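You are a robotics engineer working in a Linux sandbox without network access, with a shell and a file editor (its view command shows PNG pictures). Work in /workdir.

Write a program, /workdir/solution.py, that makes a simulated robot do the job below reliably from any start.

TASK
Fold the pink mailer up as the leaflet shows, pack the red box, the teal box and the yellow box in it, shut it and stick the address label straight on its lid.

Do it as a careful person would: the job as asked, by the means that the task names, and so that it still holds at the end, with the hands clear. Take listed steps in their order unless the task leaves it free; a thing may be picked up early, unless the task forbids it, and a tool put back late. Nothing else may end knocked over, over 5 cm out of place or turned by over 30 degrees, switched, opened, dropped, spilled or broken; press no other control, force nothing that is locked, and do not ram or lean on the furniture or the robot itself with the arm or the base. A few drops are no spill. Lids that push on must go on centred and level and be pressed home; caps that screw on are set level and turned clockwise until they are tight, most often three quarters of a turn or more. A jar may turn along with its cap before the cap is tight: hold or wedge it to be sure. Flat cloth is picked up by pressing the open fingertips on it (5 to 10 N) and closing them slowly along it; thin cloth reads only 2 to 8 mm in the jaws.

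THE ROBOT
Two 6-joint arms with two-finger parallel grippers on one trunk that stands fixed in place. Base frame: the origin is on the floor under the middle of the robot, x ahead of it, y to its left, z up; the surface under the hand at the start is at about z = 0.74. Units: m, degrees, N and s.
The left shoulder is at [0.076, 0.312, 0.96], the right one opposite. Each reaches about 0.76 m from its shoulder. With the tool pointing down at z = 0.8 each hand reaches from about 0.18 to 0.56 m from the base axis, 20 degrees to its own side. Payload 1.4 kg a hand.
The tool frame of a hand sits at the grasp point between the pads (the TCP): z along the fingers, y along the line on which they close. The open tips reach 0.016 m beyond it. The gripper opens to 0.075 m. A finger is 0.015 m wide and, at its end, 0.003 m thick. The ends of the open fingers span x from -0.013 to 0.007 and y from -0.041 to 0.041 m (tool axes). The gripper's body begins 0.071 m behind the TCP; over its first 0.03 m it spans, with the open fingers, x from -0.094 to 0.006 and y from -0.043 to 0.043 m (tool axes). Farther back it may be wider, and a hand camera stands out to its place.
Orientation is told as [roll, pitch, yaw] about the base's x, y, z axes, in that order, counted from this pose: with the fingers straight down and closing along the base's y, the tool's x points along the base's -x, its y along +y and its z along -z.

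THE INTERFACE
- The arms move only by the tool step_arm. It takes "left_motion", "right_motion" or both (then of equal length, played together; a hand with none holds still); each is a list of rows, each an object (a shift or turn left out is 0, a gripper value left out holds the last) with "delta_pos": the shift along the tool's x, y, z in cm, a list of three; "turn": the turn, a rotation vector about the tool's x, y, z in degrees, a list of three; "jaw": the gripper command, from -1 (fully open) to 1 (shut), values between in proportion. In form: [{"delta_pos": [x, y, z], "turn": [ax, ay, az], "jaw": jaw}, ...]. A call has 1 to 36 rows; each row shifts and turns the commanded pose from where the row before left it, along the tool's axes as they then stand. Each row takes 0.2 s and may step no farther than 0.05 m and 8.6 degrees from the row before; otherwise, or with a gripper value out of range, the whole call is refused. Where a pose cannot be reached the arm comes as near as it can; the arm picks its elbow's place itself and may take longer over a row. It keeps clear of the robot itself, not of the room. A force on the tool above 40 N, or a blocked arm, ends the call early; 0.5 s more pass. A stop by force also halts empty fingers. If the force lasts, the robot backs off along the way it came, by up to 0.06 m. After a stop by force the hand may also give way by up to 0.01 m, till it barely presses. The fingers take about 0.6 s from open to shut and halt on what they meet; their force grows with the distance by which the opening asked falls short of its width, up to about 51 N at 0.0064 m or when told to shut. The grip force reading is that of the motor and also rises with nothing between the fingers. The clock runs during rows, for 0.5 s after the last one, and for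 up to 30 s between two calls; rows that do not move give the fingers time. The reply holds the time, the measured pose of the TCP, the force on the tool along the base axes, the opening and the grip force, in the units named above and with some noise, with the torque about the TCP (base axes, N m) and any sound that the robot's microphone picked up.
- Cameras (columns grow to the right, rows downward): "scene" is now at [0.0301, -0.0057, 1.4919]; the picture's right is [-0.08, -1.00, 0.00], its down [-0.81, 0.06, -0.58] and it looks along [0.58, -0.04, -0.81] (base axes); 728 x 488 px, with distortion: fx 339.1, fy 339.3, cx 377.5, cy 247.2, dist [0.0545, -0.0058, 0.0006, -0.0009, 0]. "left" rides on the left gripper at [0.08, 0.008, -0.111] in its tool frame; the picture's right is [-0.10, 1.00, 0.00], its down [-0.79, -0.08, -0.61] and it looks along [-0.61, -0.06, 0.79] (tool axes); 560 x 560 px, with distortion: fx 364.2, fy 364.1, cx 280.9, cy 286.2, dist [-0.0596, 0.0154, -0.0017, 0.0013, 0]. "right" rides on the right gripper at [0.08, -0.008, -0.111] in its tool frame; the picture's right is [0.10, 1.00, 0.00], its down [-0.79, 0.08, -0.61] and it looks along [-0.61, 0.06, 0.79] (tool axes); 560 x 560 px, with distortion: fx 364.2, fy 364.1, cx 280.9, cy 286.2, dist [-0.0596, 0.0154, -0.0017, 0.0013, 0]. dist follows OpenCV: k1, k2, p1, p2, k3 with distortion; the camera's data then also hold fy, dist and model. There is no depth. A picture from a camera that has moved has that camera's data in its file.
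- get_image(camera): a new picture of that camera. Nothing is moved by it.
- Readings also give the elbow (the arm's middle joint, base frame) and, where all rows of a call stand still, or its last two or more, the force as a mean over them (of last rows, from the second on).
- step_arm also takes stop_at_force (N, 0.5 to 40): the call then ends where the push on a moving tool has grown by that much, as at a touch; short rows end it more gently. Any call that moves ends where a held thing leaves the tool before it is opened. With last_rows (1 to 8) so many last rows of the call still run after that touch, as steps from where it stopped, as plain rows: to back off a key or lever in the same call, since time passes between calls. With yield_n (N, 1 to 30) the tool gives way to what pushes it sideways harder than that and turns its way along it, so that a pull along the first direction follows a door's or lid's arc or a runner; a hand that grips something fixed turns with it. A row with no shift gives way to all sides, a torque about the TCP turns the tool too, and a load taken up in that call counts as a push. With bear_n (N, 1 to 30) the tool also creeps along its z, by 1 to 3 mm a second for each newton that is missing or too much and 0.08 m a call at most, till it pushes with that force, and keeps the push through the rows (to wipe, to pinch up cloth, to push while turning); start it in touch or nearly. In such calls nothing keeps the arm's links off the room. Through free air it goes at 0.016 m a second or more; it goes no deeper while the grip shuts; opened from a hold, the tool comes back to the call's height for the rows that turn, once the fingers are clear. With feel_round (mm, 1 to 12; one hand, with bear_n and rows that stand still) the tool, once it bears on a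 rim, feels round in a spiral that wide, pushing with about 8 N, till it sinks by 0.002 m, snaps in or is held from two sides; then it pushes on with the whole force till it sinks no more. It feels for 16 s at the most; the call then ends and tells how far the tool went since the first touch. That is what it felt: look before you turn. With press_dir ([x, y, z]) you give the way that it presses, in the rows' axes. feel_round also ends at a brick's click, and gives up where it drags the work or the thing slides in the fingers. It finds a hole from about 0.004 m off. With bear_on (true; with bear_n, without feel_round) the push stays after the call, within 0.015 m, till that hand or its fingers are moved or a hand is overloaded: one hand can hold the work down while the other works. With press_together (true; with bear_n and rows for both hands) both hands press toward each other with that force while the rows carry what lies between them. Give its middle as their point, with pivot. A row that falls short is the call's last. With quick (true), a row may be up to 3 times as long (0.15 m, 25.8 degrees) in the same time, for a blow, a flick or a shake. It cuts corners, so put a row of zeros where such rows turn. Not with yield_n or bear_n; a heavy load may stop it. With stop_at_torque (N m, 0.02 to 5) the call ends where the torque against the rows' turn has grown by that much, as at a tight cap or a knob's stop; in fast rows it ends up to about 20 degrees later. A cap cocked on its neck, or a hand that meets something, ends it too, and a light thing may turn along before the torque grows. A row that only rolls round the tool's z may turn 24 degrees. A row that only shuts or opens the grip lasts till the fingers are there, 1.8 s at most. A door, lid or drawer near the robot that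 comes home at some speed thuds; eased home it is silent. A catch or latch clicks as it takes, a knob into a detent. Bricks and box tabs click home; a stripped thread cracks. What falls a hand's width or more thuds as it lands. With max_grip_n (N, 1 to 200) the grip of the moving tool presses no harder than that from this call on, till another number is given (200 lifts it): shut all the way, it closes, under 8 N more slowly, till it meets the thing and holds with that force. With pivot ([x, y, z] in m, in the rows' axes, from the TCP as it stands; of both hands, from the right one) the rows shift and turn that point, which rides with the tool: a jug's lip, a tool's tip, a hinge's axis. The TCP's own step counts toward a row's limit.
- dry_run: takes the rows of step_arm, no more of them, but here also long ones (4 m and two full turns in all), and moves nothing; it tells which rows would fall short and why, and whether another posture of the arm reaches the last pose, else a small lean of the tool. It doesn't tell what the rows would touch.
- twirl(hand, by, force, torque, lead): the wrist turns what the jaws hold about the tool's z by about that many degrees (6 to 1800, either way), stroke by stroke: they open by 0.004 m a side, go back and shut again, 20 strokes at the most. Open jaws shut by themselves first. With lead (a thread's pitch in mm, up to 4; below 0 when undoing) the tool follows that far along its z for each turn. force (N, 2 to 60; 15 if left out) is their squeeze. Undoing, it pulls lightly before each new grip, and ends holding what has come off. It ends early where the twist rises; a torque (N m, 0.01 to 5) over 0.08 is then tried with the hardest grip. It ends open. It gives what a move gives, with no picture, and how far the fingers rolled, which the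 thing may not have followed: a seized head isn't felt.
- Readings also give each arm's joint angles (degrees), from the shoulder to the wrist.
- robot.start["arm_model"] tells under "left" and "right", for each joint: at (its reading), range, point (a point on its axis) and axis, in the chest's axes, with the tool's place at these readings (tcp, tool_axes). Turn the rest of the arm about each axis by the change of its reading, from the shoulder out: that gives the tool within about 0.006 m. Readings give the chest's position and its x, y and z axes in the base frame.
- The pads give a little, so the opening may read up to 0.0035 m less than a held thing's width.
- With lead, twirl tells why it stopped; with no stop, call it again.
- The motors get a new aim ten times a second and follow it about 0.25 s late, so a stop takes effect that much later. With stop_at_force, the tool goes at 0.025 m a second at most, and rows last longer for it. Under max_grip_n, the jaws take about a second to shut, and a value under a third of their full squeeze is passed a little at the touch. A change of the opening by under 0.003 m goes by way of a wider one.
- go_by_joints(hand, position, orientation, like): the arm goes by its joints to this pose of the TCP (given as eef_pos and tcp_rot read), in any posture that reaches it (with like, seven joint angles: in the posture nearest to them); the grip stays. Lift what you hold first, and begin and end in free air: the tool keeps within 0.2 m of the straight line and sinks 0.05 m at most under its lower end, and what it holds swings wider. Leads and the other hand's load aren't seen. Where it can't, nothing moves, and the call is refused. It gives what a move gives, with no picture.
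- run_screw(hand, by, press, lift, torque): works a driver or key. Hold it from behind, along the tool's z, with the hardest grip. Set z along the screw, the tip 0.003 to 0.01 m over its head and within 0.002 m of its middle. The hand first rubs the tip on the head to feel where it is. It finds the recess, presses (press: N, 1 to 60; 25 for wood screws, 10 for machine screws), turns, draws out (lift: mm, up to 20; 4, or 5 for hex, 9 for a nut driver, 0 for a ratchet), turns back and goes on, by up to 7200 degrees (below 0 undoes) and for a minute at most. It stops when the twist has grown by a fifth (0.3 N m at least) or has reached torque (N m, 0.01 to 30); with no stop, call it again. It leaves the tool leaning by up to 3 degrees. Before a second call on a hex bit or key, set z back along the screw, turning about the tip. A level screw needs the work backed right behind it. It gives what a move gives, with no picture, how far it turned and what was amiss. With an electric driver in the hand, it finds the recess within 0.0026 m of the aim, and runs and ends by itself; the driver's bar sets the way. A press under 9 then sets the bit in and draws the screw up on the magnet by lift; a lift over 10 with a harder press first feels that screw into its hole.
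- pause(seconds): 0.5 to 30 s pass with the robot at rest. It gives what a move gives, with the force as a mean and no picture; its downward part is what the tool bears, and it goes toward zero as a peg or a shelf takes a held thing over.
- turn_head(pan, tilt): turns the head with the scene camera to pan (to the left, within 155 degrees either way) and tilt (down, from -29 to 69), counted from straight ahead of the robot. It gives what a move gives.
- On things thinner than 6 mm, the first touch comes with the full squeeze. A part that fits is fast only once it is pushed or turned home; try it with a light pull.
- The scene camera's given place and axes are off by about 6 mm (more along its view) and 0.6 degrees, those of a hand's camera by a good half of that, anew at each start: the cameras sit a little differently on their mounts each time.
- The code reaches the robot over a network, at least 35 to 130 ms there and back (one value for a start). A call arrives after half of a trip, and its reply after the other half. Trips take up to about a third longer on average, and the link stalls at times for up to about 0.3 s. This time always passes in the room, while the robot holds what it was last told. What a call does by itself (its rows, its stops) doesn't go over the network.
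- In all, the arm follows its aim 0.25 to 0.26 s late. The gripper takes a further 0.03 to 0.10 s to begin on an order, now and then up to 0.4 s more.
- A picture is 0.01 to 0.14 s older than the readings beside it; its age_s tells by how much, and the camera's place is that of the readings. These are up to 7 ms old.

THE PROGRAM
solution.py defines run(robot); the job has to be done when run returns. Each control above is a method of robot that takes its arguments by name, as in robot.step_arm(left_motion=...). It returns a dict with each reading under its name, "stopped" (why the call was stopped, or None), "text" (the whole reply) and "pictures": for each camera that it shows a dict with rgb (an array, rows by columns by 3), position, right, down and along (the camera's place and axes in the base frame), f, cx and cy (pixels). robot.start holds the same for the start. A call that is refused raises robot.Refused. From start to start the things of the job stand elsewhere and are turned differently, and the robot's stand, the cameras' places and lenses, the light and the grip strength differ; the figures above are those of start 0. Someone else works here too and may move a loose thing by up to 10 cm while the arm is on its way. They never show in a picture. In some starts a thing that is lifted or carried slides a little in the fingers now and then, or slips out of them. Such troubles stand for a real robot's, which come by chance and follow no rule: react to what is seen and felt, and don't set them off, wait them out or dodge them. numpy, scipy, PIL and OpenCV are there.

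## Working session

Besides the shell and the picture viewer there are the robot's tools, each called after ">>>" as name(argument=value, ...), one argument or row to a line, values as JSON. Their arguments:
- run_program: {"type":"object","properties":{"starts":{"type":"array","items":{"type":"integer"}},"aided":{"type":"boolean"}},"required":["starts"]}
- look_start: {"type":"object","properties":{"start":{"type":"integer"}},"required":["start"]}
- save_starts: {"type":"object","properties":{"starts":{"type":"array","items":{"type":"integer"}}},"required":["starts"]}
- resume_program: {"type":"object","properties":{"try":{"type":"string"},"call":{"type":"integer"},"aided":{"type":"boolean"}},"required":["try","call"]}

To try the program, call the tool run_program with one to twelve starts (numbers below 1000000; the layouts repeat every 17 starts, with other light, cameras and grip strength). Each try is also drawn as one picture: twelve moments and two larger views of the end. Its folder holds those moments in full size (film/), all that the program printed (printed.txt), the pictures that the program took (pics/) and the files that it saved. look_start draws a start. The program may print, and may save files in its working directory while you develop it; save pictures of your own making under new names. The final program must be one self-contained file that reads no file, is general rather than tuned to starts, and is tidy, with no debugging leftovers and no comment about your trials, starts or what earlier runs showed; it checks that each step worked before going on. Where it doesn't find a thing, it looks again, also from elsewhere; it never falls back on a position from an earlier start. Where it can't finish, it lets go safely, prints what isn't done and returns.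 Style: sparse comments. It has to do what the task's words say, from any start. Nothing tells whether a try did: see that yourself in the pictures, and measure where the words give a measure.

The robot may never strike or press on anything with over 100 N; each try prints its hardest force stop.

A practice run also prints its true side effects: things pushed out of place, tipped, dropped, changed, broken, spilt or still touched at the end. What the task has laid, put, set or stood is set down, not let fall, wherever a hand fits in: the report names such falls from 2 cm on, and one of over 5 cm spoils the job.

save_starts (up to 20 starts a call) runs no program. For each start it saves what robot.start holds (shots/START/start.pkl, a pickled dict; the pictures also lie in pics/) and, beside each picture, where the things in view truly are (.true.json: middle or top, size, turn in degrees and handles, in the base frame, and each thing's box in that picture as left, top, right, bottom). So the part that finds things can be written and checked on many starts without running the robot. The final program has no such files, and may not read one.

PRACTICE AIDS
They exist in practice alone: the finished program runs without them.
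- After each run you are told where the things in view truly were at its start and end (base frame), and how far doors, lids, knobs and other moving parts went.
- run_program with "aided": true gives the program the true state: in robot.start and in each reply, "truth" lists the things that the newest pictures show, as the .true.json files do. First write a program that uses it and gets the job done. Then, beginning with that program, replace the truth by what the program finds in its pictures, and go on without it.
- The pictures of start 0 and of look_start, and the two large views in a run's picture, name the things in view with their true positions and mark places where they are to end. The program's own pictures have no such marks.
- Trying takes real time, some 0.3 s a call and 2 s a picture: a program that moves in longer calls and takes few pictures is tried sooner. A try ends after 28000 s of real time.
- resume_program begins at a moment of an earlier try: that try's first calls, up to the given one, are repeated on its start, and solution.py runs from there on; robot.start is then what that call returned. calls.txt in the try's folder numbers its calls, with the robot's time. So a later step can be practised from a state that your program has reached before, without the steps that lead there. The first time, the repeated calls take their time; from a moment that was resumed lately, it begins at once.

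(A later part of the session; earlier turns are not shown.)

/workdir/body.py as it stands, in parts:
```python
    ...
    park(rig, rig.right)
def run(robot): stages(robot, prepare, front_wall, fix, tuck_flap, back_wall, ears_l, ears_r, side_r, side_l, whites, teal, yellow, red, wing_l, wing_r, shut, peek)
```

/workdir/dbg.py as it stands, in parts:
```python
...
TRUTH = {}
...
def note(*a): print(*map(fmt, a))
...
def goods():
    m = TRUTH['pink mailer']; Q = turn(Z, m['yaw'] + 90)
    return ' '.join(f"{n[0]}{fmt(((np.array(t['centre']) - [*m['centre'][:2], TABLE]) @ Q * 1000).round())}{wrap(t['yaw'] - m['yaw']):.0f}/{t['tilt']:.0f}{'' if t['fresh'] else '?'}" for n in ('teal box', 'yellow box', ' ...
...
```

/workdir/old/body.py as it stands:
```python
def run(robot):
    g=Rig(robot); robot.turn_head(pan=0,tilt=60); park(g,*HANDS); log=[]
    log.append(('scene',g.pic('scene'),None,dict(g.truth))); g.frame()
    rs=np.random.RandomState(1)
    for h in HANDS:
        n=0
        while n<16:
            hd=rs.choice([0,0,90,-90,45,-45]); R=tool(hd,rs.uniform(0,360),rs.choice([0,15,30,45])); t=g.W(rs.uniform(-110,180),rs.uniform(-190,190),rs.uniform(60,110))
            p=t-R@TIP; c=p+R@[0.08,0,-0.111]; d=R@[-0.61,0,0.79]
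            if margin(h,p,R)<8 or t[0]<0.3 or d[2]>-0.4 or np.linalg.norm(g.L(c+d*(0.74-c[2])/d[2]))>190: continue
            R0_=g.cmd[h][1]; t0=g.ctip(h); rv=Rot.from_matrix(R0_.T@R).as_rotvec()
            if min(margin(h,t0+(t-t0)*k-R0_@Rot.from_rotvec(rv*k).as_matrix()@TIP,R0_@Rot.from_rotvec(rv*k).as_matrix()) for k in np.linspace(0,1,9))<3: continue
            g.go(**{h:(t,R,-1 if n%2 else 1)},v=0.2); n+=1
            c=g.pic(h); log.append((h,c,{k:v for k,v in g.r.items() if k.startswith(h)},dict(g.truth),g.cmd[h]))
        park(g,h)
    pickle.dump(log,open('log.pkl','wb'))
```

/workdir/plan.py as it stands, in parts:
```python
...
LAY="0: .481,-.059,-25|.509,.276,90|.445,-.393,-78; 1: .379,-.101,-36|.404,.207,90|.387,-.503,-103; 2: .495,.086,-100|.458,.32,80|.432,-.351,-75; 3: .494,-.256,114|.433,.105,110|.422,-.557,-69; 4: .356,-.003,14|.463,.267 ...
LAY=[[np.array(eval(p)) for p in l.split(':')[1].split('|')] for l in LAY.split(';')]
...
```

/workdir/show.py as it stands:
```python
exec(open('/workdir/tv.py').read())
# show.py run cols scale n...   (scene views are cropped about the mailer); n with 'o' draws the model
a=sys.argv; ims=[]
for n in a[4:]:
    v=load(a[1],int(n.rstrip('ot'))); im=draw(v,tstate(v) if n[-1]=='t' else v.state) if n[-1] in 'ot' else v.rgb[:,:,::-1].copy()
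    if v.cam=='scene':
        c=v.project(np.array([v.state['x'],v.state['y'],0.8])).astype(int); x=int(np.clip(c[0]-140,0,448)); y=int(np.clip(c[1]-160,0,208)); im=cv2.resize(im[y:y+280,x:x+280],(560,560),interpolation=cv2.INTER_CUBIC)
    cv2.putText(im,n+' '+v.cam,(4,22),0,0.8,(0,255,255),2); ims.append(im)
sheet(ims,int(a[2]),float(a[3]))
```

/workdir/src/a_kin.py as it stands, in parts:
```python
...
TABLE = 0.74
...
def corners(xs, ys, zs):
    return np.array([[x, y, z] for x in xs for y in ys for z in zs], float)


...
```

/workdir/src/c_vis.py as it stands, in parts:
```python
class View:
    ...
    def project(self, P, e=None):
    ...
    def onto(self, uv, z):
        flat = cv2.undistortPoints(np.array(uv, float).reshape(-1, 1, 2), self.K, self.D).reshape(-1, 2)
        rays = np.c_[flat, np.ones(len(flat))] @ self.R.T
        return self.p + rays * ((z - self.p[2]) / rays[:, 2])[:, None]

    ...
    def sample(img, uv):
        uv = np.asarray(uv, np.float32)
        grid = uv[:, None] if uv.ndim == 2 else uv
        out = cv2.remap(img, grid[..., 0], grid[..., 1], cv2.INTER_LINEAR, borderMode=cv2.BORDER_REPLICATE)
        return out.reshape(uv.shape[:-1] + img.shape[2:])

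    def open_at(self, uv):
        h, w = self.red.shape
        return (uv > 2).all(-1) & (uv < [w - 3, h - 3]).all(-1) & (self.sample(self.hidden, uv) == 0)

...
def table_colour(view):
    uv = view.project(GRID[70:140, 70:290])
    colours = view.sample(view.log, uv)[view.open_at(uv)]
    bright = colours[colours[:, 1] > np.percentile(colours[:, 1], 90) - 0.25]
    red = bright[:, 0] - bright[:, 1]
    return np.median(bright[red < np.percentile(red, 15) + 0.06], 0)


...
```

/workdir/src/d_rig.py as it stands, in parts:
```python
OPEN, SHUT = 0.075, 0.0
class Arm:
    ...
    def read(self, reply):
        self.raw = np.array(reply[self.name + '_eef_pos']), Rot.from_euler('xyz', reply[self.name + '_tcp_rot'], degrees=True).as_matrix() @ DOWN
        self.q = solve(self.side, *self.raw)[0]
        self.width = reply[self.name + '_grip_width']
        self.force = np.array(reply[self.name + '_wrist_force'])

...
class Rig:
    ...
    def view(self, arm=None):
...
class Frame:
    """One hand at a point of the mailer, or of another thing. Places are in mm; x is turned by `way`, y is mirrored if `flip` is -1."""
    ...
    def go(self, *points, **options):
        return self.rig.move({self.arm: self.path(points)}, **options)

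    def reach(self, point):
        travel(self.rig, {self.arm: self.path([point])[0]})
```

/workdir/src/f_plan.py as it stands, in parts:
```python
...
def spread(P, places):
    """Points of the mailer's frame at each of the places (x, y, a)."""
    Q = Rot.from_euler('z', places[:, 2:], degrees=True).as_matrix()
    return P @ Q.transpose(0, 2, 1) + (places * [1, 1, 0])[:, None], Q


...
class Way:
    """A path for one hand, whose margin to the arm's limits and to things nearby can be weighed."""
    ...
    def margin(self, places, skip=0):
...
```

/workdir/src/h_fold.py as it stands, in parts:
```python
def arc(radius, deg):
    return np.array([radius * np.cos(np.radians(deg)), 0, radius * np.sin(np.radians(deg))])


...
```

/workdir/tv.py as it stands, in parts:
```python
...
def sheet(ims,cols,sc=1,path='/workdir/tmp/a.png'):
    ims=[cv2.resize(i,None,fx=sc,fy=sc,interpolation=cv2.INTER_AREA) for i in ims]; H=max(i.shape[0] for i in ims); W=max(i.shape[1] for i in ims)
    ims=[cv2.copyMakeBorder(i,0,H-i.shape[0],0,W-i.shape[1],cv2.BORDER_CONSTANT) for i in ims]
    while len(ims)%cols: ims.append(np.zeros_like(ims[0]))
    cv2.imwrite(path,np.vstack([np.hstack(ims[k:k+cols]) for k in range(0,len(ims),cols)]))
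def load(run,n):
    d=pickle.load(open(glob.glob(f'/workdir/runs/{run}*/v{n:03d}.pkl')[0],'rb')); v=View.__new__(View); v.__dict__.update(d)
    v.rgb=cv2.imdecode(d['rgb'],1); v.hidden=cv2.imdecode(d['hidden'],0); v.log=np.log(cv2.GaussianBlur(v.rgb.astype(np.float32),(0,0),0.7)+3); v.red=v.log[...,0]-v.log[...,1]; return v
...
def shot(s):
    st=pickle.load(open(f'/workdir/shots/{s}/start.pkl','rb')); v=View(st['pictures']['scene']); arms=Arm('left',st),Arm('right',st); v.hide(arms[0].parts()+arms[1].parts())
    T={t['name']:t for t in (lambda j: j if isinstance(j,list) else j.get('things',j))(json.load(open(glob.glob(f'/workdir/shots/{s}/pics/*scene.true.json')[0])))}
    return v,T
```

>>> resume_program(
  try="070_start11",
  call=343,
  aided=true,
)

```text
start 11: the program ran to its end; ended at 632 s after 52 calls; force stops 0; side effects: none; picture: runs/079_start11/film.png
truly, at the start (base frame, m): pink mailer middle [0.423, 0.003, 0.741], turned -123.0 degrees; red box middle [0.363, 0.278, 0.759], turned 95.0 degrees; pink mailer inside top [0.426, 0.001, 0.742], turned -123.0 degrees; teal box middle [0.447, 0.285, 0.76], turned 95.0 degrees; yellow box middle [0.532, 0.292, 0.759], turned 95.0 degrees; address label middle [0.436, -0.399, 0.815], turned -88.0 degrees; pink mailer right front ear middle [0.289, -0.045, 0.741], turned to -0.0 degrees (shut 90.0, open 0.0); pink mailer right wall top middle [0.337, -0.127, 0.741], turned to 0.0 degrees (shut 90.0, open 0.0); pink mailer right outer wall middle [0.356, -0.099, 0.741], turned to -0.0 degrees (shut 90.0, open 0.0); pink mailer right inner wall middle [0.319, -0.154, 0.741], turned to 0.0 degrees (shut 90.0, open 0.0); pink mailer front wall middle [0.351, 0.051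, 0.741], turned to 0.0 degrees (shut 90.0, open 0.0); pink mailer right back ear middle [0.432, -0.139, 0.741], turned to 0.0 degrees (shut 90.0, open 0.0); pink mailer back wall middle [0.496, -0.045, 0.741], turned to -0.0 degrees (shut 90.0, open 0.0); pink mailer left front ear middle [0.414, 0.144, 0.741], turned to -0.0 degrees (shut 90.0, open 0.0); pink mailer right lid wing middle [0.51, -0.181, 0.741], turned to 0.0 degrees (shut 90.0, open 0.0); pink mailer left outer wall middle [0.49, 0.105, 0.741], turned to -0.0 degrees (shut 90.0, open 0.0)
truly, at the end (base frame, m): pink mailer middle [0.355, -0.022, 0.741], turned -12.0 degrees; address label middle [0.436, -0.399, 0.815], turned -88.0 degrees; purple gift board middle [0.447, 0.285, 0.745], turned 95.0 degrees; label feeder middle [0.479, -0.398, 0.777], turned -88.0 degrees; pink mailer left wall top middle [0.268, -0.004, 0.803], turned to 89.1 degrees (shut 90.0, open 0.0); pink mailer back wall middle [0.366, 0.033, 0.772], turned to 90.4 degrees (shut 90.0, open 0.0); pink mailer left lid wing middle [0.275, -0.005, 0.778], turned to 91.6 degrees (shut 90.0, open 0.0); pink mailer left outer wall middle [0.266, -0.003, 0.772], turned to 89.6 degrees (shut 90.0, open 0.0); pink mailer left inner wall middle [0.271, -0.004, 0.773], turned to 90.2 degrees (shut 90.0, open 0.0); pink mailer lid middle [0.355, -0.021, 0.801], turned to 91.8 degrees (shut 90.0, open 0.0); yellow polishing cloth middle [0.59, 0.477, 0.757], its own corners [[0.492, 0.499, 0.741], [0.532, 0.48, 0.742], [0.667, 0.432, 0.741], [0.653, 0.562, 0.741]], 27% lying open
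truly, parts that move: pink mailer right front ear turns from 90 (shut) to 0 (open) degrees: -0 at the start, -0 to 89.5 on the way, 89.5 at the end; pink mailer right wall top turns from 90 (shut) to 0 (open) degrees: 0 at the start, 0 to 91.7 on the way, 91.7 at the end; pink mailer right outer wall turns from 90 (shut) to 0 (open) degrees: -0 at the start, -0 to 89.6 on the way, 89.6 at the end; pink mailer right inner wall turns from 90 (shut) to 0 (open) degrees: 0 at the start, 0 to 87.6 on the way, 87.6 at the end; pink mailer front wall turns from 90 (shut) to 0 (open) degrees: 0 at the start, 0 to 91.1 on the way, 90 at the end; pink mailer right back ear turns from 90 (shut) to 0 (open) degrees: 0 at the start, 0 to 89.5 on the way, 89.5 at the end; pink mailer back wall turns from 90 (shut) to 0 (open) degrees: -0 at the start, -0 to 90.4 on the way, 90.4 at the end; pink mailer left front ear turns from 90 (shut) to 0 (open) degrees: -0 at the start, -0 to 89.5 on the way, 89.5 at the end
look 88 [-2.2 -4.7 -0.6] B90 LID-2 F-1 159 0.98
lower    l c [-30 0 72] d [-11 -2 8] w 0 F [0 1 0] | M352,-24,79 BW90 LID81 TF2
off      l c [17 -1 162] d [0 0 0] w 0 F [0 -3 0] | M352,-24,79 BW90 LID42 TF2
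   look 89 [-1.8 2.5 0.7] B90 LID43 F2 139 0.82
   look 90 [4 0.7 -0.8] B90 LID41 F2 114 0.86
fork     l c [24 0 61] d [2 -2 2] w 74.7 F [2 3 1] | M352,-33,79 BW90 LID74 TF2
crease   r c [-100 0 100] d [-3 2 1] w 70.4 F [-3 0 1] | M354,-27,79 BW90 LID76 TF4
crease   r c [-98 0 62] d [-4 2 1] w 70.4 F [-1 -1 0] | M356,-20,79 BW90 LID89 TF5
crease   r c [-94 0 43] d [-3 2 1] w 70.4 F [-1 1 2] | M356,-20,79 BW90 LID89 TF24
crease   r c [-79 0 30] d [-3 2 0] w 70.4 F [-3 1 0] | M356,-17,78 BW90 LID88 TF46
crease   r c [-104 0 27] d [2 0 5] w 70.4 F [1 -1 1] | M356,-17,79 BW90 LID89 TF30
away     r c [-125 1 62] d [0 0 0] w 70.4 F [0 0 -1] | M356,-17,79 BW90 LID78 TF20
edge     r c [-110 0 58] d [1 0 -1] w 70.4 F [-2 2 0] | M355,-24,78 BW90 LID76 TF22
      back [23.3 -3.1 63.7] [24.3 -0.1 61.5]
edge     r c [-96 0 58] d [0 1 -2] w 70.4 F [-4 0 1] | M355,-20,79 BW90 LID68 TF46
      back [27.9 -1.7 67.8] [26.9 -0.1 66]
edge     r c [-72 0 63] d [1 1 -3] w 70.6 F [-3 1 0] | M354,-21,79 BW90 LID54 TF84
      back [32 -0.7 73.4] [31.9 -0.1 72]
edge     r c [-50 0 72] d [-2 1 -6] w 70.6 F [-3 0 0] | M353,-26,78 BW90 LID44 TF109
      back [31.4 -0.7 79.1] [34.4 -0.1 74.2]
down     l c [29 0 69] d [-2 -2 7] w 74.7 F [3 1 3] | M353,-29,78 BW90 LID52 TF115
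      front [-52.2 2.1 65.6] 101.08
down     l c [25 0 64] d [0 -2 2] w 74.5 F [3 2 1] | M354,-25,78 BW90 LID69 TF109
      front [-53 3.2 64.8] 85.3
out      r c [-95 0 78] d [0 1 -1] w 70.4 F [1 0 -1] | M355,-22,78 BW90 LID74 TF102
home     l c [25 0 54] d [5 -2 -3] w 74.7 F [2 1 4] | M355,-22,78 BW90 LID92 TF88
off      l c [40 0 130] d [1 -3 2] w 74.7 F [0 1 -1] | M355,-22,78 BW90 LID92 TF88
   look 93 [0.7 -0.8 -0.6] B91 LID91 F89 188 0.79
   look 94 [2.2 4.4 0] B90 LID84 F91 513 0.99
== shut: call 388 t 614.7 view 94 M355,-22,78 BW90 LID92
!! room right -19 None
!! room right -26 None
!! route right 12.87
{'address label': {'name': 'address label', 'centre': [0.436, -0.399, 0.815], 'size': [0.05, 0.08, 0.0], 'yaw': -88.0, 'tilt': 0, 'foot_top_z': [0.815, 0.816], 'fresh': True}, 'label feeder': {'name': 'label feeder', 'centre': [0.479, -0.398, 0.777], 'size': [0.12, 0.118, 0.075], 'yaw': -88.0, 'tilt': 0, 'foot_top_z': [0.74, 0.815], 'fresh': True}}
== peek: call 401 t 631.9 view 100 M355,-22,78 BW90 LID92
```

```bash
cd /workdir && python3 show.py 079 3 0.85 95 96 97 98 99 100
```

```text
(no output)
```

View /workdir/tmp/a.png

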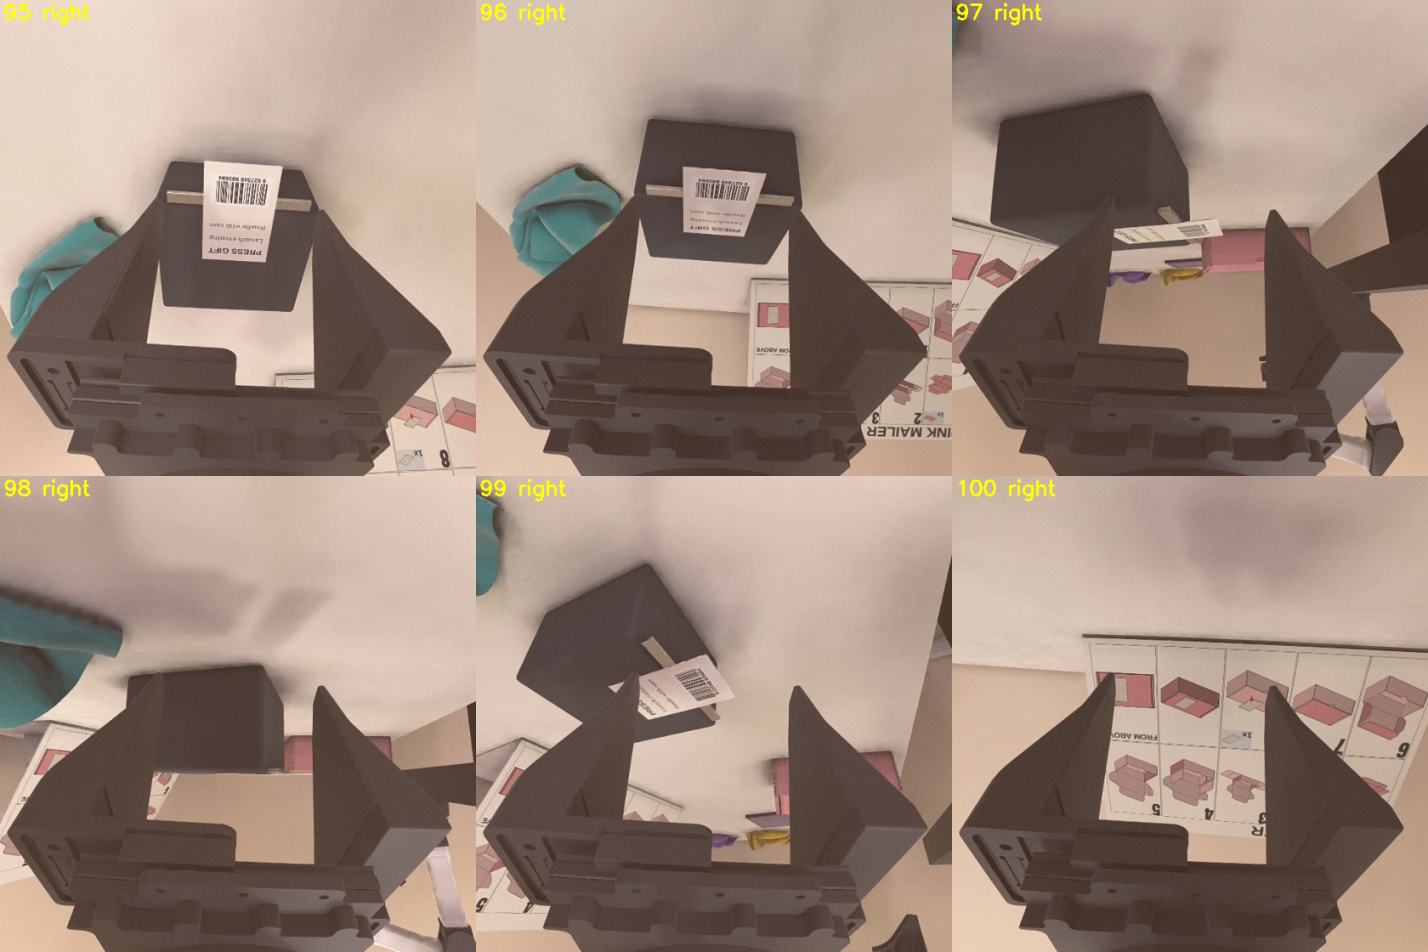

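```bash
cd /workdir && cat > t.py <<'E'
exec(open('/workdir/tv.py').read())
v=load('079',100); im=v.rgb[::-1,::-1,::-1]; a=cv2.resize(im[200:400,130:440],None,fx=4,fy=4,interpolation=cv2.INTER_CUBIC)
v=load('079',95); im=v.rgb[::-1,::-1,::-1]; b=cv2.resize(im[190:390,180:380],None,fx=4,fy=4,interpolation=cv2.INTER_CUBIC)
sheet([np.hstack([a,b])],1,0.75)
print(v.onto([[240,190],[332,196],[315,309],[238,305],[197,226],[365,236],[197,238],[365,248]],0.815))
E
python3 t.py; cat src/j_pack.py
```

```text
[[ 0.4014 -0.4212  0.815 ]
 [ 0.3984 -0.3714  0.815 ]
 [ 0.4794 -0.3652  0.815 ]
 [ 0.4823 -0.4171  0.815 ]
 [ 0.4261 -0.4441  0.815 ]
 [ 0.4202 -0.3468  0.815 ]
 [ 0.434  -0.4441  0.815 ]
 [ 0.4282 -0.3445  0.815 ]]


GOODS = {'teal': np.array([0.05, 0.05, 0.02]), 'yellow': np.array([0.055, 0.045, 0.018]), 'red': np.array([0.1, 0.04, 0.018])}
BOARD, FLOOR = 0.01, 0.0016


def blobs(view, mask, least):
    """The outlines of a mask's larger parts: each filled, and as points where nothing hides it."""
    mask = morph(morph(mask & (view.hidden == 0), cv2.MORPH_OPEN, 3), cv2.MORPH_CLOSE, 5)
    near = cv2.dilate(cv2.copyMakeBorder(view.hidden[1:-1, 1:-1], 1, 1, 1, 1, cv2.BORDER_CONSTANT, value=255), np.ones((5, 5), np.uint8))
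    found = cv2.findContours(mask.astype(np.uint8), cv2.RETR_EXTERNAL, cv2.CHAIN_APPROX_NONE)[0]
    for line in sorted(found, key=cv2.contourArea, reverse=True)[:6]:
        edge = line[near[line[:, 0, 1], line[:, 0, 0]] == 0, 0]
        if cv2.contourArea(line) > least and len(edge) > 20:
            yield cv2.drawContours(np.zeros_like(near), [line], 0, 1, -1) > 0, edge[::1 + len(edge) // 120].astype(float)


def outside(points, P):
    n = (np.roll(P, -1, 0) - P)[:, ::-1] * [1, -1]
    return dot(points[:, None] - P, n / (norm(n)[:, None] + 1e-9)).max(1)


def fit_cuboid(view, blob, size, pose, start, firm=0.02):
    """Fits the values for pose(values) to a blob that holds a box's top and any part of its shaded sides.
    Gives how well they agree, how much of the top is in view, and the values."""
    region, edge = blob

    def hulls(x):
        centre, R = pose(x)
        uv = view.project(corners(*np.outer(size, [-0.5, 0.5])) @ R.T + centre)
        return [P[cv2.convexHull(P.astype(np.float32), returnPoints=False)[:, 0]] for P in (uv[1::2], uv)]

    def miss(x):
        top, whole = (outside(edge, P) + 0.7 for P in hulls(x))
        return np.r_[np.minimum(top, 0) + np.maximum(whole, 0) + 0.03 * whole, firm * (x - start)]
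    x = least_squares(miss, start, loss='soft_l1', max_nfev=20).x
    top, whole = (cv2.fillConvexPoly(np.zeros_like(view.hidden), np.round(P * 8).astype(np.int32), 1, shift=3) > 0 for P in hulls(x))
    seen = top & (view.hidden == 0)
    return (seen & region).sum() / (1 + (seen | region & ~whole).sum()), seen.sum() / (1 + cv2.contourArea(hulls(x)[0].astype(np.float32))), x


def tinted(view, name):
    r, g, b = np.moveaxis(view.log - view.white, -1, 0)
    return {'teal': (r - g < -0.1) & (b - g > -0.2), 'yellow': (b - g < -0.3) & (r - g < 0.38), 'red': (r - g > 0.45) & (abs(b - g) < 0.25),
            'board': (g < np.percentile(g, 90) - 0.5) & (r - g < 0.3) & (b - g > 0.3 * (r - g) - 0.01)}[name]


def see_box(view, name):
    """The place of a box that lies flat, or None. Cloths have the same colours, so off the board the fit must be better."""
    size, best, board = GOODS[name], (0.7, None), tinted(view, 'board')
    for blob in blobs(view, tinted(view, name), 120):
        ring = morph(blob[0], cv2.MORPH_DILATE, 13) & ~morph(blob[0], cv2.MORPH_DILATE, 5) & (view.hidden == 0)
        level = BOARD if board[ring].sum() > 0.3 * ring.sum() else 0
        z = TABLE + level + size[2] / 2
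        centre = view.onto(np.argwhere(blob[0]).mean(0)[::-1], z)[0]
        area = blob[0].sum() * (norm(centre - view.p) / view.K[0, 0]) ** 2 / size[0] / size[1]
        if norm(centre - shoulder(1)) > 0.78 or not 0.2 < area < 2.5:
            continue
        for a in range(0, 180, 30):
            share, seen, x = fit_cuboid(view, blob, size, lambda x: (centre + x * [0.001, 0.001, 0], turn(Z, x[2])), np.r_[0, 0, a])
            if seen > (0.5 if level else 0.9) and share + 5 * level > best[0]:
                best = (share + 5 * level, dict(zip('xya', (*centre[:2] + x[:2] / 1000, x[2])), level=level))
    return best[1]


def vantages(rig, arm):
    """Pictures of the table: from the head, with the head turned, then from above with a hand."""
    park(rig, *rig.arms)
    yield rig.view()
    rig.call('turn_head', pan=25 * arm.side, tilt=60)
    view = rig.view()
    rig.call('turn_head', pan=0, tilt=60)
    yield view
    for x, y in ((0.3, 0.27), (0.42, 0.27), (0.36, 0.05)):
        travel(rig, {arm: (np.array([x, arm.side * 0.1 + y * arm.side - 0.1, 0.97]), tool(0, nod=15), OPEN)})
        yield rig.view(arm)


def find(rig, arm, see, what):
    for view in vantages(rig, arm):
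        found = see(view)
        if found:
            return found
    raise Trouble(f'the {what} was not found')


# for each box: the place of the middle of its back face in the mailer, and the hands that may put it there
SLOTS = {'teal': ((57, -37), [(0, 0, 7, 40)]), 'yellow': ((57, 28), [(0, 0, 0, 40)]),
         'red': ((-3, 0), [(heading, 10, 0, nod) for heading in (90, -90) for nod in (0, 15, 30)])}


def bite(hand, z=0):
    """From a box's foot to the fingertips."""
    return unit(hand[0]) * hand[3] / 8 + Z * (z + 9 - hand[3] / 20)


def slot_ways(rig, name):
    (u, v), hands = SLOTS[name]
    return [Way(Frame(rig, rig.left, u, v), [(*bite(hand, 85) - 24 * X, hand), tuple(bite(hand) - 24 * X)]) for hand in hands]


def pack_job(rig, name):
    return [slot_ways(rig, name)]


def grips(rig, name, box):
    """Margin, frame at the box, width and way into the mailer for each possible grip, the best first."""
    out, arm, here = [], rig.left, place_of(rig.mailer)[None]
    for way, turned in product(slot_ways(rig, name), (0, 90, 180, 270)):
        hand = way.points[0][3]
        width = GOODS[name][int((hand[0] + turned) % 180 == 0)]
        m = Frame(rig, arm, way=turned, thing=box)
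        pick = Way(m, [(*bite(hand, box['level'] * 1000 + z), (hand[0], 0, 0, hand[3])) for z in (60, 0)])
        if width < 0.06:
            out.append((min(pick.margin(place_of(box)[None], 1)[0], way.margin(here)[0]), pick, width, way))
    return sorted(out, key=lambda g: -min(g[0], 10) - g[0] / 50 - g[2] * 200)


def fetch(rig, name, box):
    """Hooks two fingertips behind a box that lies too far off, and draws it nearer."""
    arm, level = rig.left, box['level'] * 1000
    out = np.array([box['x'], box['y'], 0]) - shoulder(arm.side) * [1, 1, 0]
    quarter = round(wrap(bearing(out) - box['a']) / 90)
    m, x = Frame(rig, arm, way=90 * quarter, thing=box), GOODS[name][quarter % 2] * 500
    if norm(out) < 0.48:
        raise Trouble(f'the {name} box lies where it cannot be gripped')
    m.reach((x + 22, 0, level + 60, (0, 0, 0, 42), 0.035))
    m.go((x + 22, 0, level + 9), speed=0.06, free=True)
    m.go((x + 4 - min(130, (norm(out) - 0.46) * 1000), 0, level + 9), speed=0.06)
    m.go((*m.tip() + (15, 0, 0),), (*m.tip() + (15, 0, 70),))


def pick_up(rig, name):
    """Gives the way into the mailer, once the box is in the hand."""
    arm = rig.left
    box = find(rig, arm, lambda view: see_box(view, name), name + ' box')
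    margin, pick, width, way = grips(rig, name, box)[0]
    note('box', name, place_of(box) * [1000, 1000, 1], box['level'] * 1000, margin, width * 1000, pick.points[0][3])
    if margin < 2:
        return fetch(rig, name, box)
    m, (above, low) = pick.frame, pick.points
    m.reach((*above, min(OPEN, width + 0.024)))
    m.go((*low[:2], low[2] + 30), speed=0.08, free=True)
    seen = see_box(rig.view(arm), name) or see_box(rig.view(), name)
    if seen is None or norm(place_of(seen)[:2] - place_of(box)[:2]) > 0.015:
        return m.go(above)
    note('   seen', (place_of(seen) - place_of(box)) * [1000, 1000, 1], seen['level'])
    box.update({k: (box[k] + seen[k]) / 2 for k in 'xy'})
    m.go((*low[:2], low[2] + 20), low, speed=0.06, tag='down')
    m.go((*low, SHUT), wait=3, tag='grip')
    held = abs(arm.width + 0.001 - width) < 0.004
    m.go(*[(*low, OPEN)] * (3 - 3 * held), (*low[:2], 75), speed=0.1, free=True, tag='lifted')
    return way if held and arm.width > width - 0.005 else None


def lay_in(rig, name, way):
    """Sets the held box down in its place. Tells whether it is still in the hand when it gets there."""
    m, arm, above = way.frame, way.arm, way.points[0]
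    size = min((GOODS[name], GOODS[name][[1, 0, 2]]), key=lambda size: abs(size[1] - arm.width - 0.001))
    hand, width, arm.load = above[3], size[1], size[0] / 2
    depth = size[hand[0] // 90 % 2] * 1000
    look(rig)
    for attempt in range(4):
        m.reach(above)
        if arm.width < width - 0.005:
            return False
        if unmoved(rig, arm):
            break
    tilt = tool(*hand) @ tool(0, nod=hand[3]).T
    height = -(corners(*np.outer(size, [-500, 500])) @ tilt.T)[:, 2].min()
    x, y, z = [-depth / 2, 0, FLOOR * 1000 + height] + tilt @ (bite((0, 0, 0, hand[3])) - Z * size[2] * 500)
    clear = -18 if hand[0] == 0 else 0
    m.go((x + clear, y, z + 75, hand), (x + clear, y, z + 26), speed=0.06, tag='in')
    m.go((x + clear, y, z + 3), (x, y, z + 2), (x, y, z, None, None, (0, 0, -2)), speed=0.04, tag='laid')
    if m.tip()[2] > z + 5:
        m.go((x, y, z), wait=5, max_grip_n=3, tag='ease')
    m.go((x, y, z, None, width + 0.005, FREE), wait=3, max_grip_n=200, tag='open')
    m.go((x, y, 35), (x + clear, y, 100), speed=0.08, free=True, tag='out')
    return True


def packed(rig, name):
    """Whether a scene picture shows the box's colour within the mailer's rim."""
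    overlook(rig)
    view = rig.view()
    Q = turn(Z, rig.mailer['a'])
    inside = view.fill([np.array([[-54, -84, 62], [58, -84, 62], [58, 84, 62], [-54, 84, 62]]) / 1000 @ Q.T + place_of(rig.mailer) * [1, 1, 0] + TABLE * Z]) > 0
    note('   packed', (morph(tinted(view, name), cv2.MORPH_OPEN, 3) & inside).sum())
    return (morph(tinted(view, name), cv2.MORPH_OPEN, 3) & inside).sum() > 150


def pack(rig, name):
    for attempt in range(5):
        arrange(rig, pack_job(rig, name), *[pack_job(rig, other) for other in GOODS])
        way = pick_up(rig, name)
        if way:
            lay_in(rig, name, way)
            rig.left.load = 0
            if packed(rig, name):
                return
    raise Trouble(f'the {name} box could not be packed')
```

View /workdir/tmp/a.png

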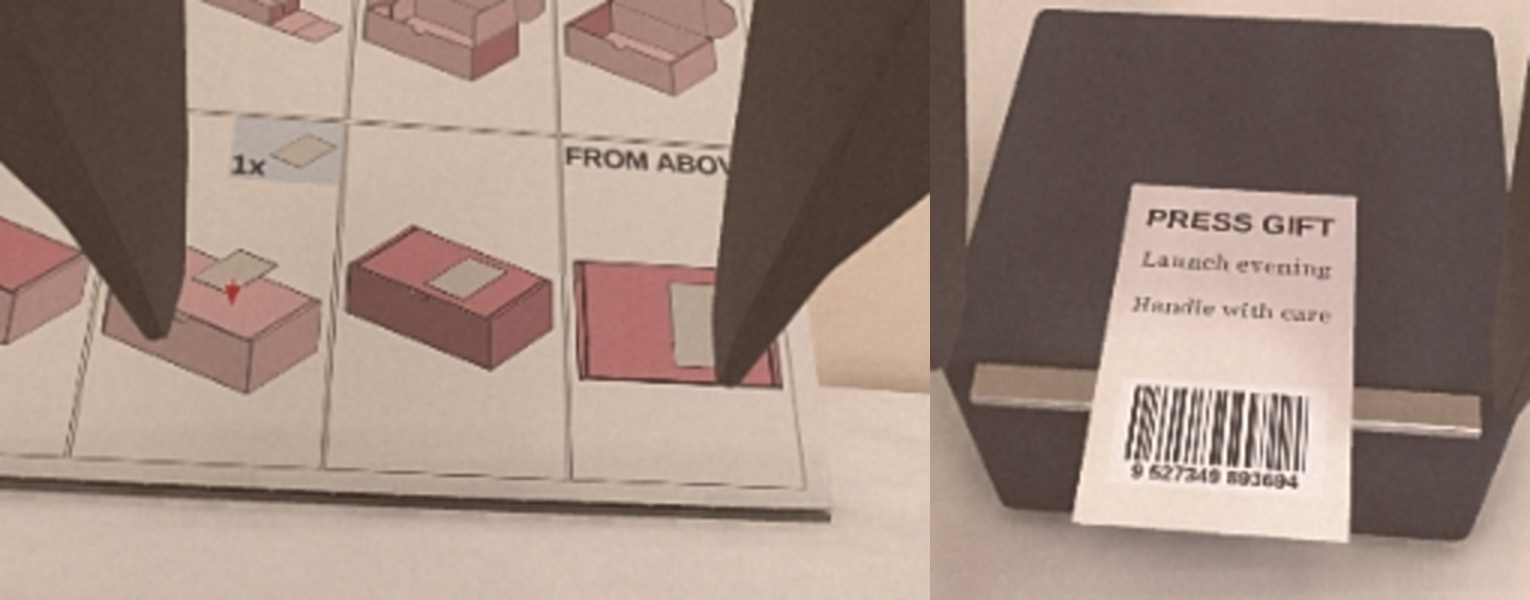

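```bash
cd /workdir && cat > t.py <<'E'
exec(open('/workdir/tv.py').read())
ims=[]
for s in range(17):
    v,T=shot(s); names=[n for n in T if 'leaf' in n or 'goal' in n or 'sheet' in n or 'instr' in n]
    if s<2: print([n for n in T])
    l=T.get('address label'); f=T.get('label feeder'); print(s, l and (l['centre'],l['yaw']), f and (f['centre'],f['size']), names)
    ims.append(cv2.resize(v.rgb[40:260,200:560,::-1],None,fx=1.2,fy=1.2,interpolation=cv2.INTER_CUBIC))
sheet(ims,4,1)
E
python3 t.py
```

```text
['pink mailer', 'red box', 'pink mailer inside', 'teal box', 'yellow box', 'address label', 'pink mailer right front ear', 'pink mailer front wall', 'pink mailer right outer wall', 'pink mailer right wall top', 'pink mailer right inner wall', 'pink mailer right back ear', 'pink mailer left front ear', 'pink mailer back wall', 'pink mailer left outer wall', 'pink mailer left wall top']
0 ([0.445, -0.393, 0.815], -78.0) None []
['pink mailer', 'red box', 'pink mailer inside', 'teal box', 'yellow box', 'address label', 'pink mailer right outer wall', 'pink mailer right back ear', 'pink mailer right wall top', 'pink mailer back wall', 'pink mailer right inner wall', 'pink mailer right front ear', 'pink mailer front wall', 'purple gift board', 'pink mailer right lid wing', 'pink mailer left front ear']
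1 ([0.387, -0.503, 0.815], -103.0) None []
2 ([0.432, -0.351, 0.815], -75.0) None []
3 ([0.422, -0.557, 0.815], -69.0) None []
4 ([0.398, -0.38, 0.815], -82.0) None []
5 ([0.467, -0.48, 0.815], -98.0) None []
6 ([0.383, -0.497, 0.815], -77.0) None []
7 ([0.365, -0.507, 0.815], -122.0) None []
8 ([0.518, -0.495, 0.815], -97.0) None []
9 ([0.392, -0.471, 0.815], -122.0) None []
10 ([0.462, -0.295, 0.815], -72.0) None []
11 ([0.436, -0.399, 0.815], -88.0) None []
12 ([0.309, -0.462, 0.815], -119.0) None []
13 ([0.384, -0.503, 0.815], -126.0) None []
14 ([0.404, -0.51, 0.815], -96.0) None []
15 None None []
16 ([0.387, -0.444, 0.815], -104.0) None []
```

View /workdir/tmp/a.png

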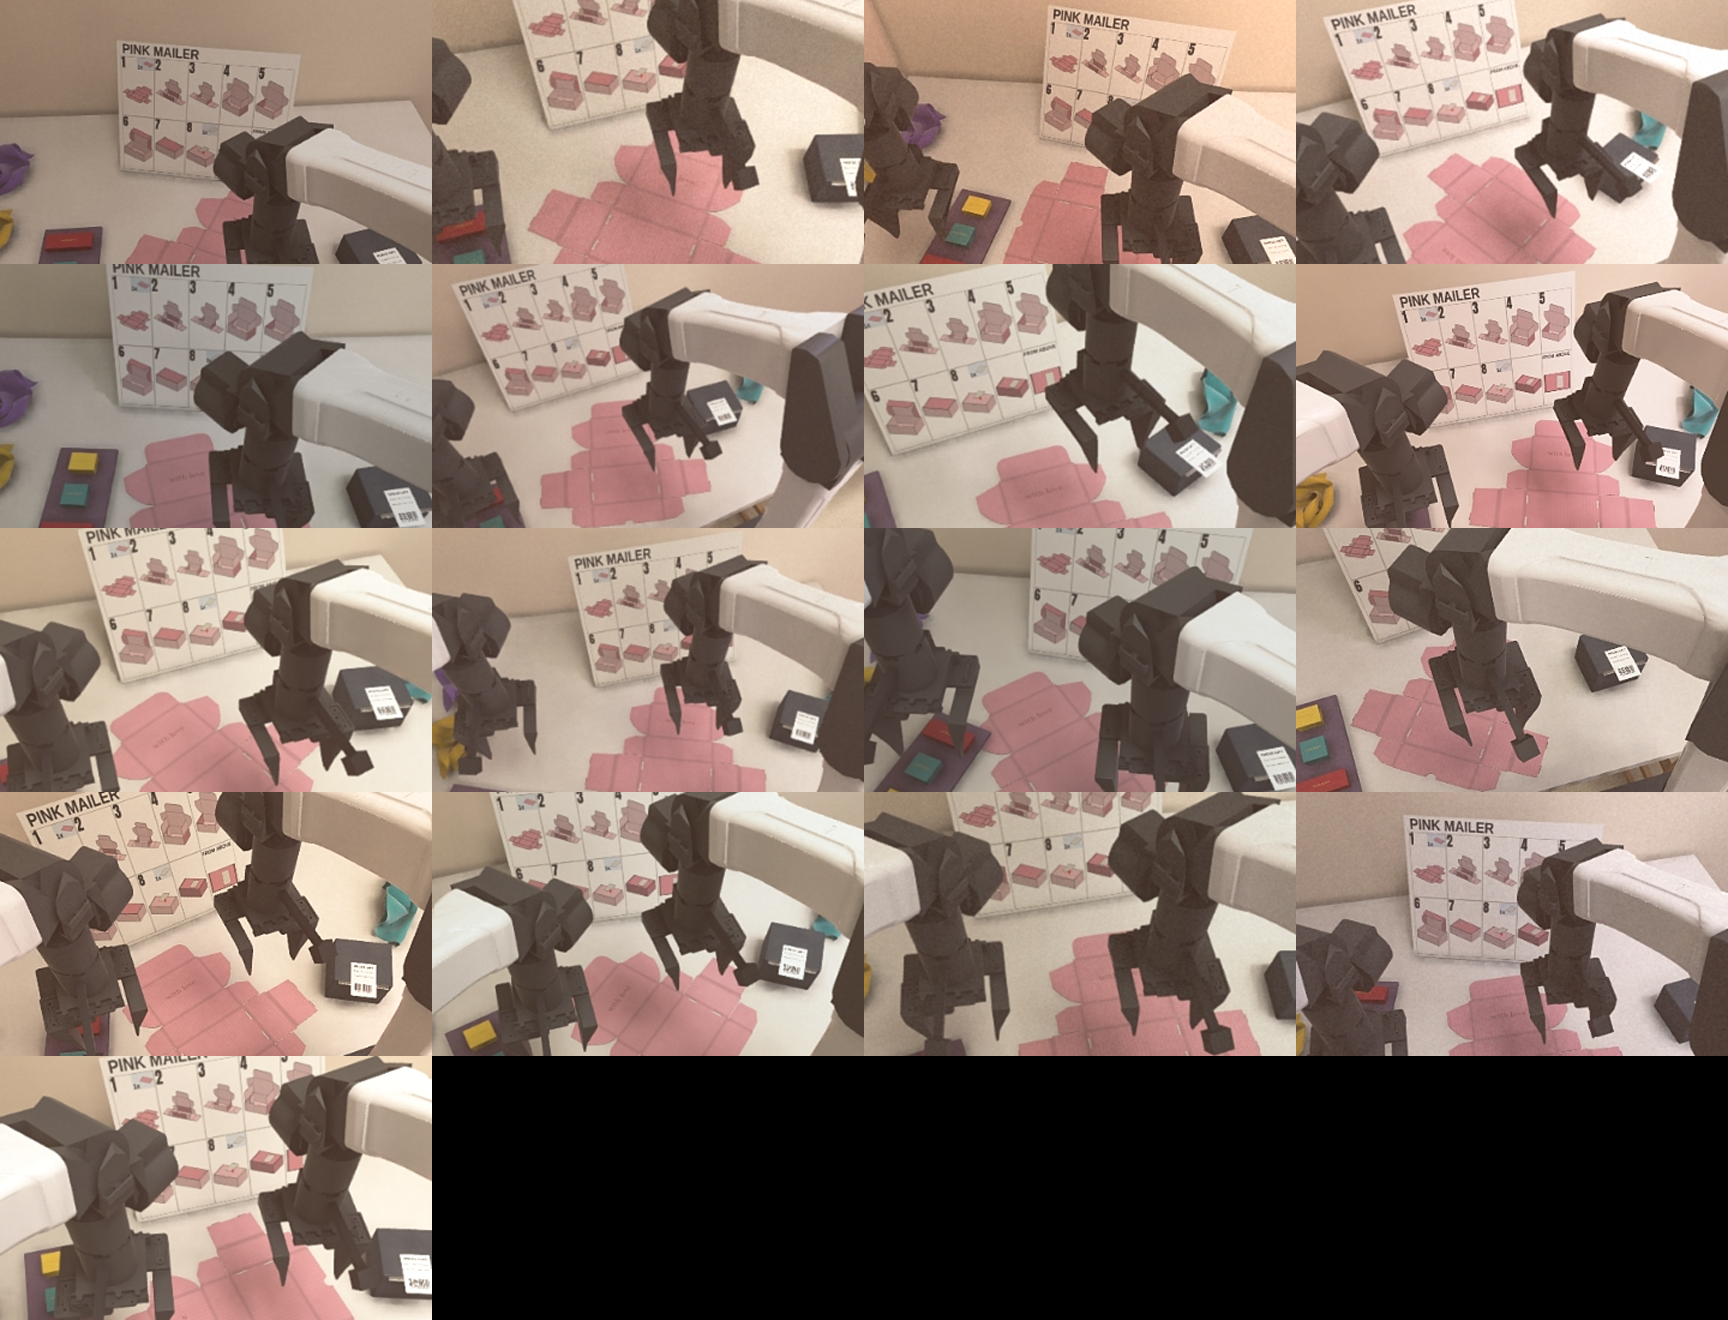

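```bash
cd /workdir && cat > src/l_label.py <<'E'


FEEDER, LID = 75, 63
LABEL = np.array([0.04, 0.025, 0])
SIDES_OF_LABEL = [(np.linspace(a, b, 14) * LABEL, n) for a, b, n in (
    ((1, -0.8, 0), (1, 0.8, 0), X), ((-0.9, 1, 0), (0.9, 1, 0), Y), ((-0.9, -1, 0), (0.9, -1, 0), -Y), ((-1, -0.8, 0), (-1, 0.8, 0), -X))]


def contrast(view, places, height, d):
    """For each side of a label at these places: by how much it is brighter than what lies d beside it."""
    uv = view.project(spread(np.vstack([P + s * d * n for s in (-1, 1) for P, n in SIDES_OF_LABEL]) + (TABLE + height / 1000) * Z, places)[0])
    light, seen = view.sample(view.log[..., 1], uv).reshape(-1, 2, 4, 14), view.open_at(uv).reshape(-1, 2, 4, 14).all(1)
    return (np.minimum(light[:, 0] - light[:, 1], 1) * seen).sum(-1) / np.maximum(seen.sum(-1), 5)


def see_label(view, height, near, reach, swing):
    """The place of the label and the least contrast of its long and far sides, within `reach` and `swing` of a place."""
    offs = np.arange(-reach, reach + 0.001, 0.005)
    places = near + corners(offs, offs, (0,))
    uv = view.project(spread(corners((-0.02, 0.02), (-0.015, 0.015), (TABLE + height / 1000,)), places)[0])
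    places = places[view.sample(view.log[..., 1], uv).max(1) > view.white[1] - 0.4]
    best = (-1, near)
    for a in np.arange(-swing, swing + 1, 8) if len(places) else ():
        score = contrast(view, places + a * Z, height, 0.005)[:, :3].min(1)
        best = max(best, (score.max(), places[score.argmax()] + a * Z), key=lambda b: b[0])
    place = best[1]
    for d in (0.004, 0.0025, 0.0015, 0.001):
        tries = place + corners(*np.outer([d, d, 1300 * d], np.linspace(-1, 1, 9)))
        score = contrast(view, tries, height, d).sum(1)
        place = np.average(tries, 0, np.exp(30 * (score - score.max())))
    return place, contrast(view, place[None], height, 0.003)[0, :3].min()
E
cat > t.py <<'E'
exec(open('/workdir/plan.py').read())
for s in range(17):
    v,T=shot(s); v.white=table_colour(v); t=time.time()
    p,c=see_label(v,FEEDER,np.array([0.42,-0.4,0]),0.25,64)
    print(s,(p*[1000,1000,1]-LAY[s][2]*[1000,1000,1]-[0,0,90]).round(1),round(c,2),round(time.time()-t,1))
for n in (94,95,96,97,99):
    v=load('079',n); p,c=see_label(v,FEEDER,np.array([0.43,-0.4,0]),0.03,16); print(n,((p-[.436,-.399,2])*[1000,1000,1]).round(1),c)
E
python3 t.py
```

```text
0 [-60.8 119.1 -28.5] 0.1 1.5
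1 [-197.6  316.6   72.1] 0.07 1.4
2 [ 32.8 129.3  26.5] 0.14 1.6
3 [-16.8  10.2  -4.5] 0.23 1.4
4 [-5.5  9.8  1.9] 0.0 1.6
5 [ 5.2 -3.8 -0.3] 0.34 1.6
6 [-1.9  1.5 -5.6] 0.08 1.6
7 [ 3.9 -4.7 -0.7] 0.17 1.6
8 [1.7 9.2 1.6] 0.39 1.4
9 [ -0.5 -13.9  91.2] 0.13 1.5
10 [-23.6 108.9   7.3] 0.11 1.6
11 [-184.8  220.9  -16. ] 0.01 1.6
12 [ 0.5 -4.6 -0.5] 0.38 1.6
13 [ 2.2 15.3 -0.7] 0.55 1.5
14 [-1.1  9.  -0.4] 0.63 1.5
15 [ 33.4 148.5  12.1] 0.08 1.3
16 [ 5.5 -9.1 -0.6] 0.35 1.5
94 [ 3.8  0.9 -0.4] 0.6736102785382952
95 [3.9 4.6 0.7] 0.9149620873587472
96 [0.3 3.5 0.6] 0.61900452205113
97 [ 7.9 15.7 -0. ] 0.40910117966788156
99 [2.8 6.3 1.5] 0.3919717788696289
```

```bash
cd /workdir && cat >> src/l_label.py <<'E'


def by_end(x, z, slope, opening, back=0, v=0):
    """Fingers above and below the label's plane, pointing along it and downward by `slope`."""
    dx, _, dz = arc(back, slope)
    return x - dx, v, z + dz, (-90, slope - 90, 0), opening


def peels(rig, label):
    frame = Frame(rig, rig.right, thing=label)
    return [Way(frame, [by_end(-25, FEEDER + 2, slope, 0.034, 45), by_end(-25, FEEDER + 2, slope, 0.034), by_end(-25, FEEDER + 60, slope, SHUT)])
            for slope in (20, 30, 40, 50, 60)]


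def take_label(rig):
    arm = rig.right
    place, score = see_label(rig.view(), FEEDER, np.array([0.42, -0.4, 0]), 0.25, 64)
    note('label', place * [1000, 1000, 1], score)
    m = Frame(rig, arm, thing=dict(zip('xya', place)))
    m.reach((-35, 0, FEEDER + 45, (0, 0, 0, 18), OPEN))
    place, score = see_label(rig.view(arm), FEEDER, place, 0.02, 8)
    note('label', place * [1000, 1000, 1], score)
    ways = peels(rig, dict(zip('xya', place)))
    room = [way.margin(place[None], 2)[0] for way in ways]
    note(np.array(room))
    way = ways[np.argmax(np.minimum(room, 8))]
    m, (before, at, up) = way.frame, way.points
    m.reach(before)
    m.go(at, speed=0.05, free=True, tag='at')
    rig.view(arm)
    m.go((*at[:4], SHUT), wait=3, tag='grip')
    note(goods())
    rig.view(arm)
    for z in (10, 25, 45, 80):
        m.go((-25, 0, FEEDER + z), speed=0.04, tag='peel')
        rig.view(arm)
        note(TRUTH['address label'])
    rig.view()
E
sed -i 's/wing_r, shut, peek)/wing_r, shut, take_label)/' body.py; ./mk 079
```

```text
079_start11 {'prepare': 45, 'fix': 82, 'tuck_flap': 99, 'back_wall': 138, 'ears_l': 162, 'ears_r': 178, 'side_r': 214, 'whites': 246, 'teal': 265, 'yellow': 283, 'red': 299, 'wing_l': 326, 'wing_r': 343, 'shut': 381, 'peek': 395}
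06:03:56
```

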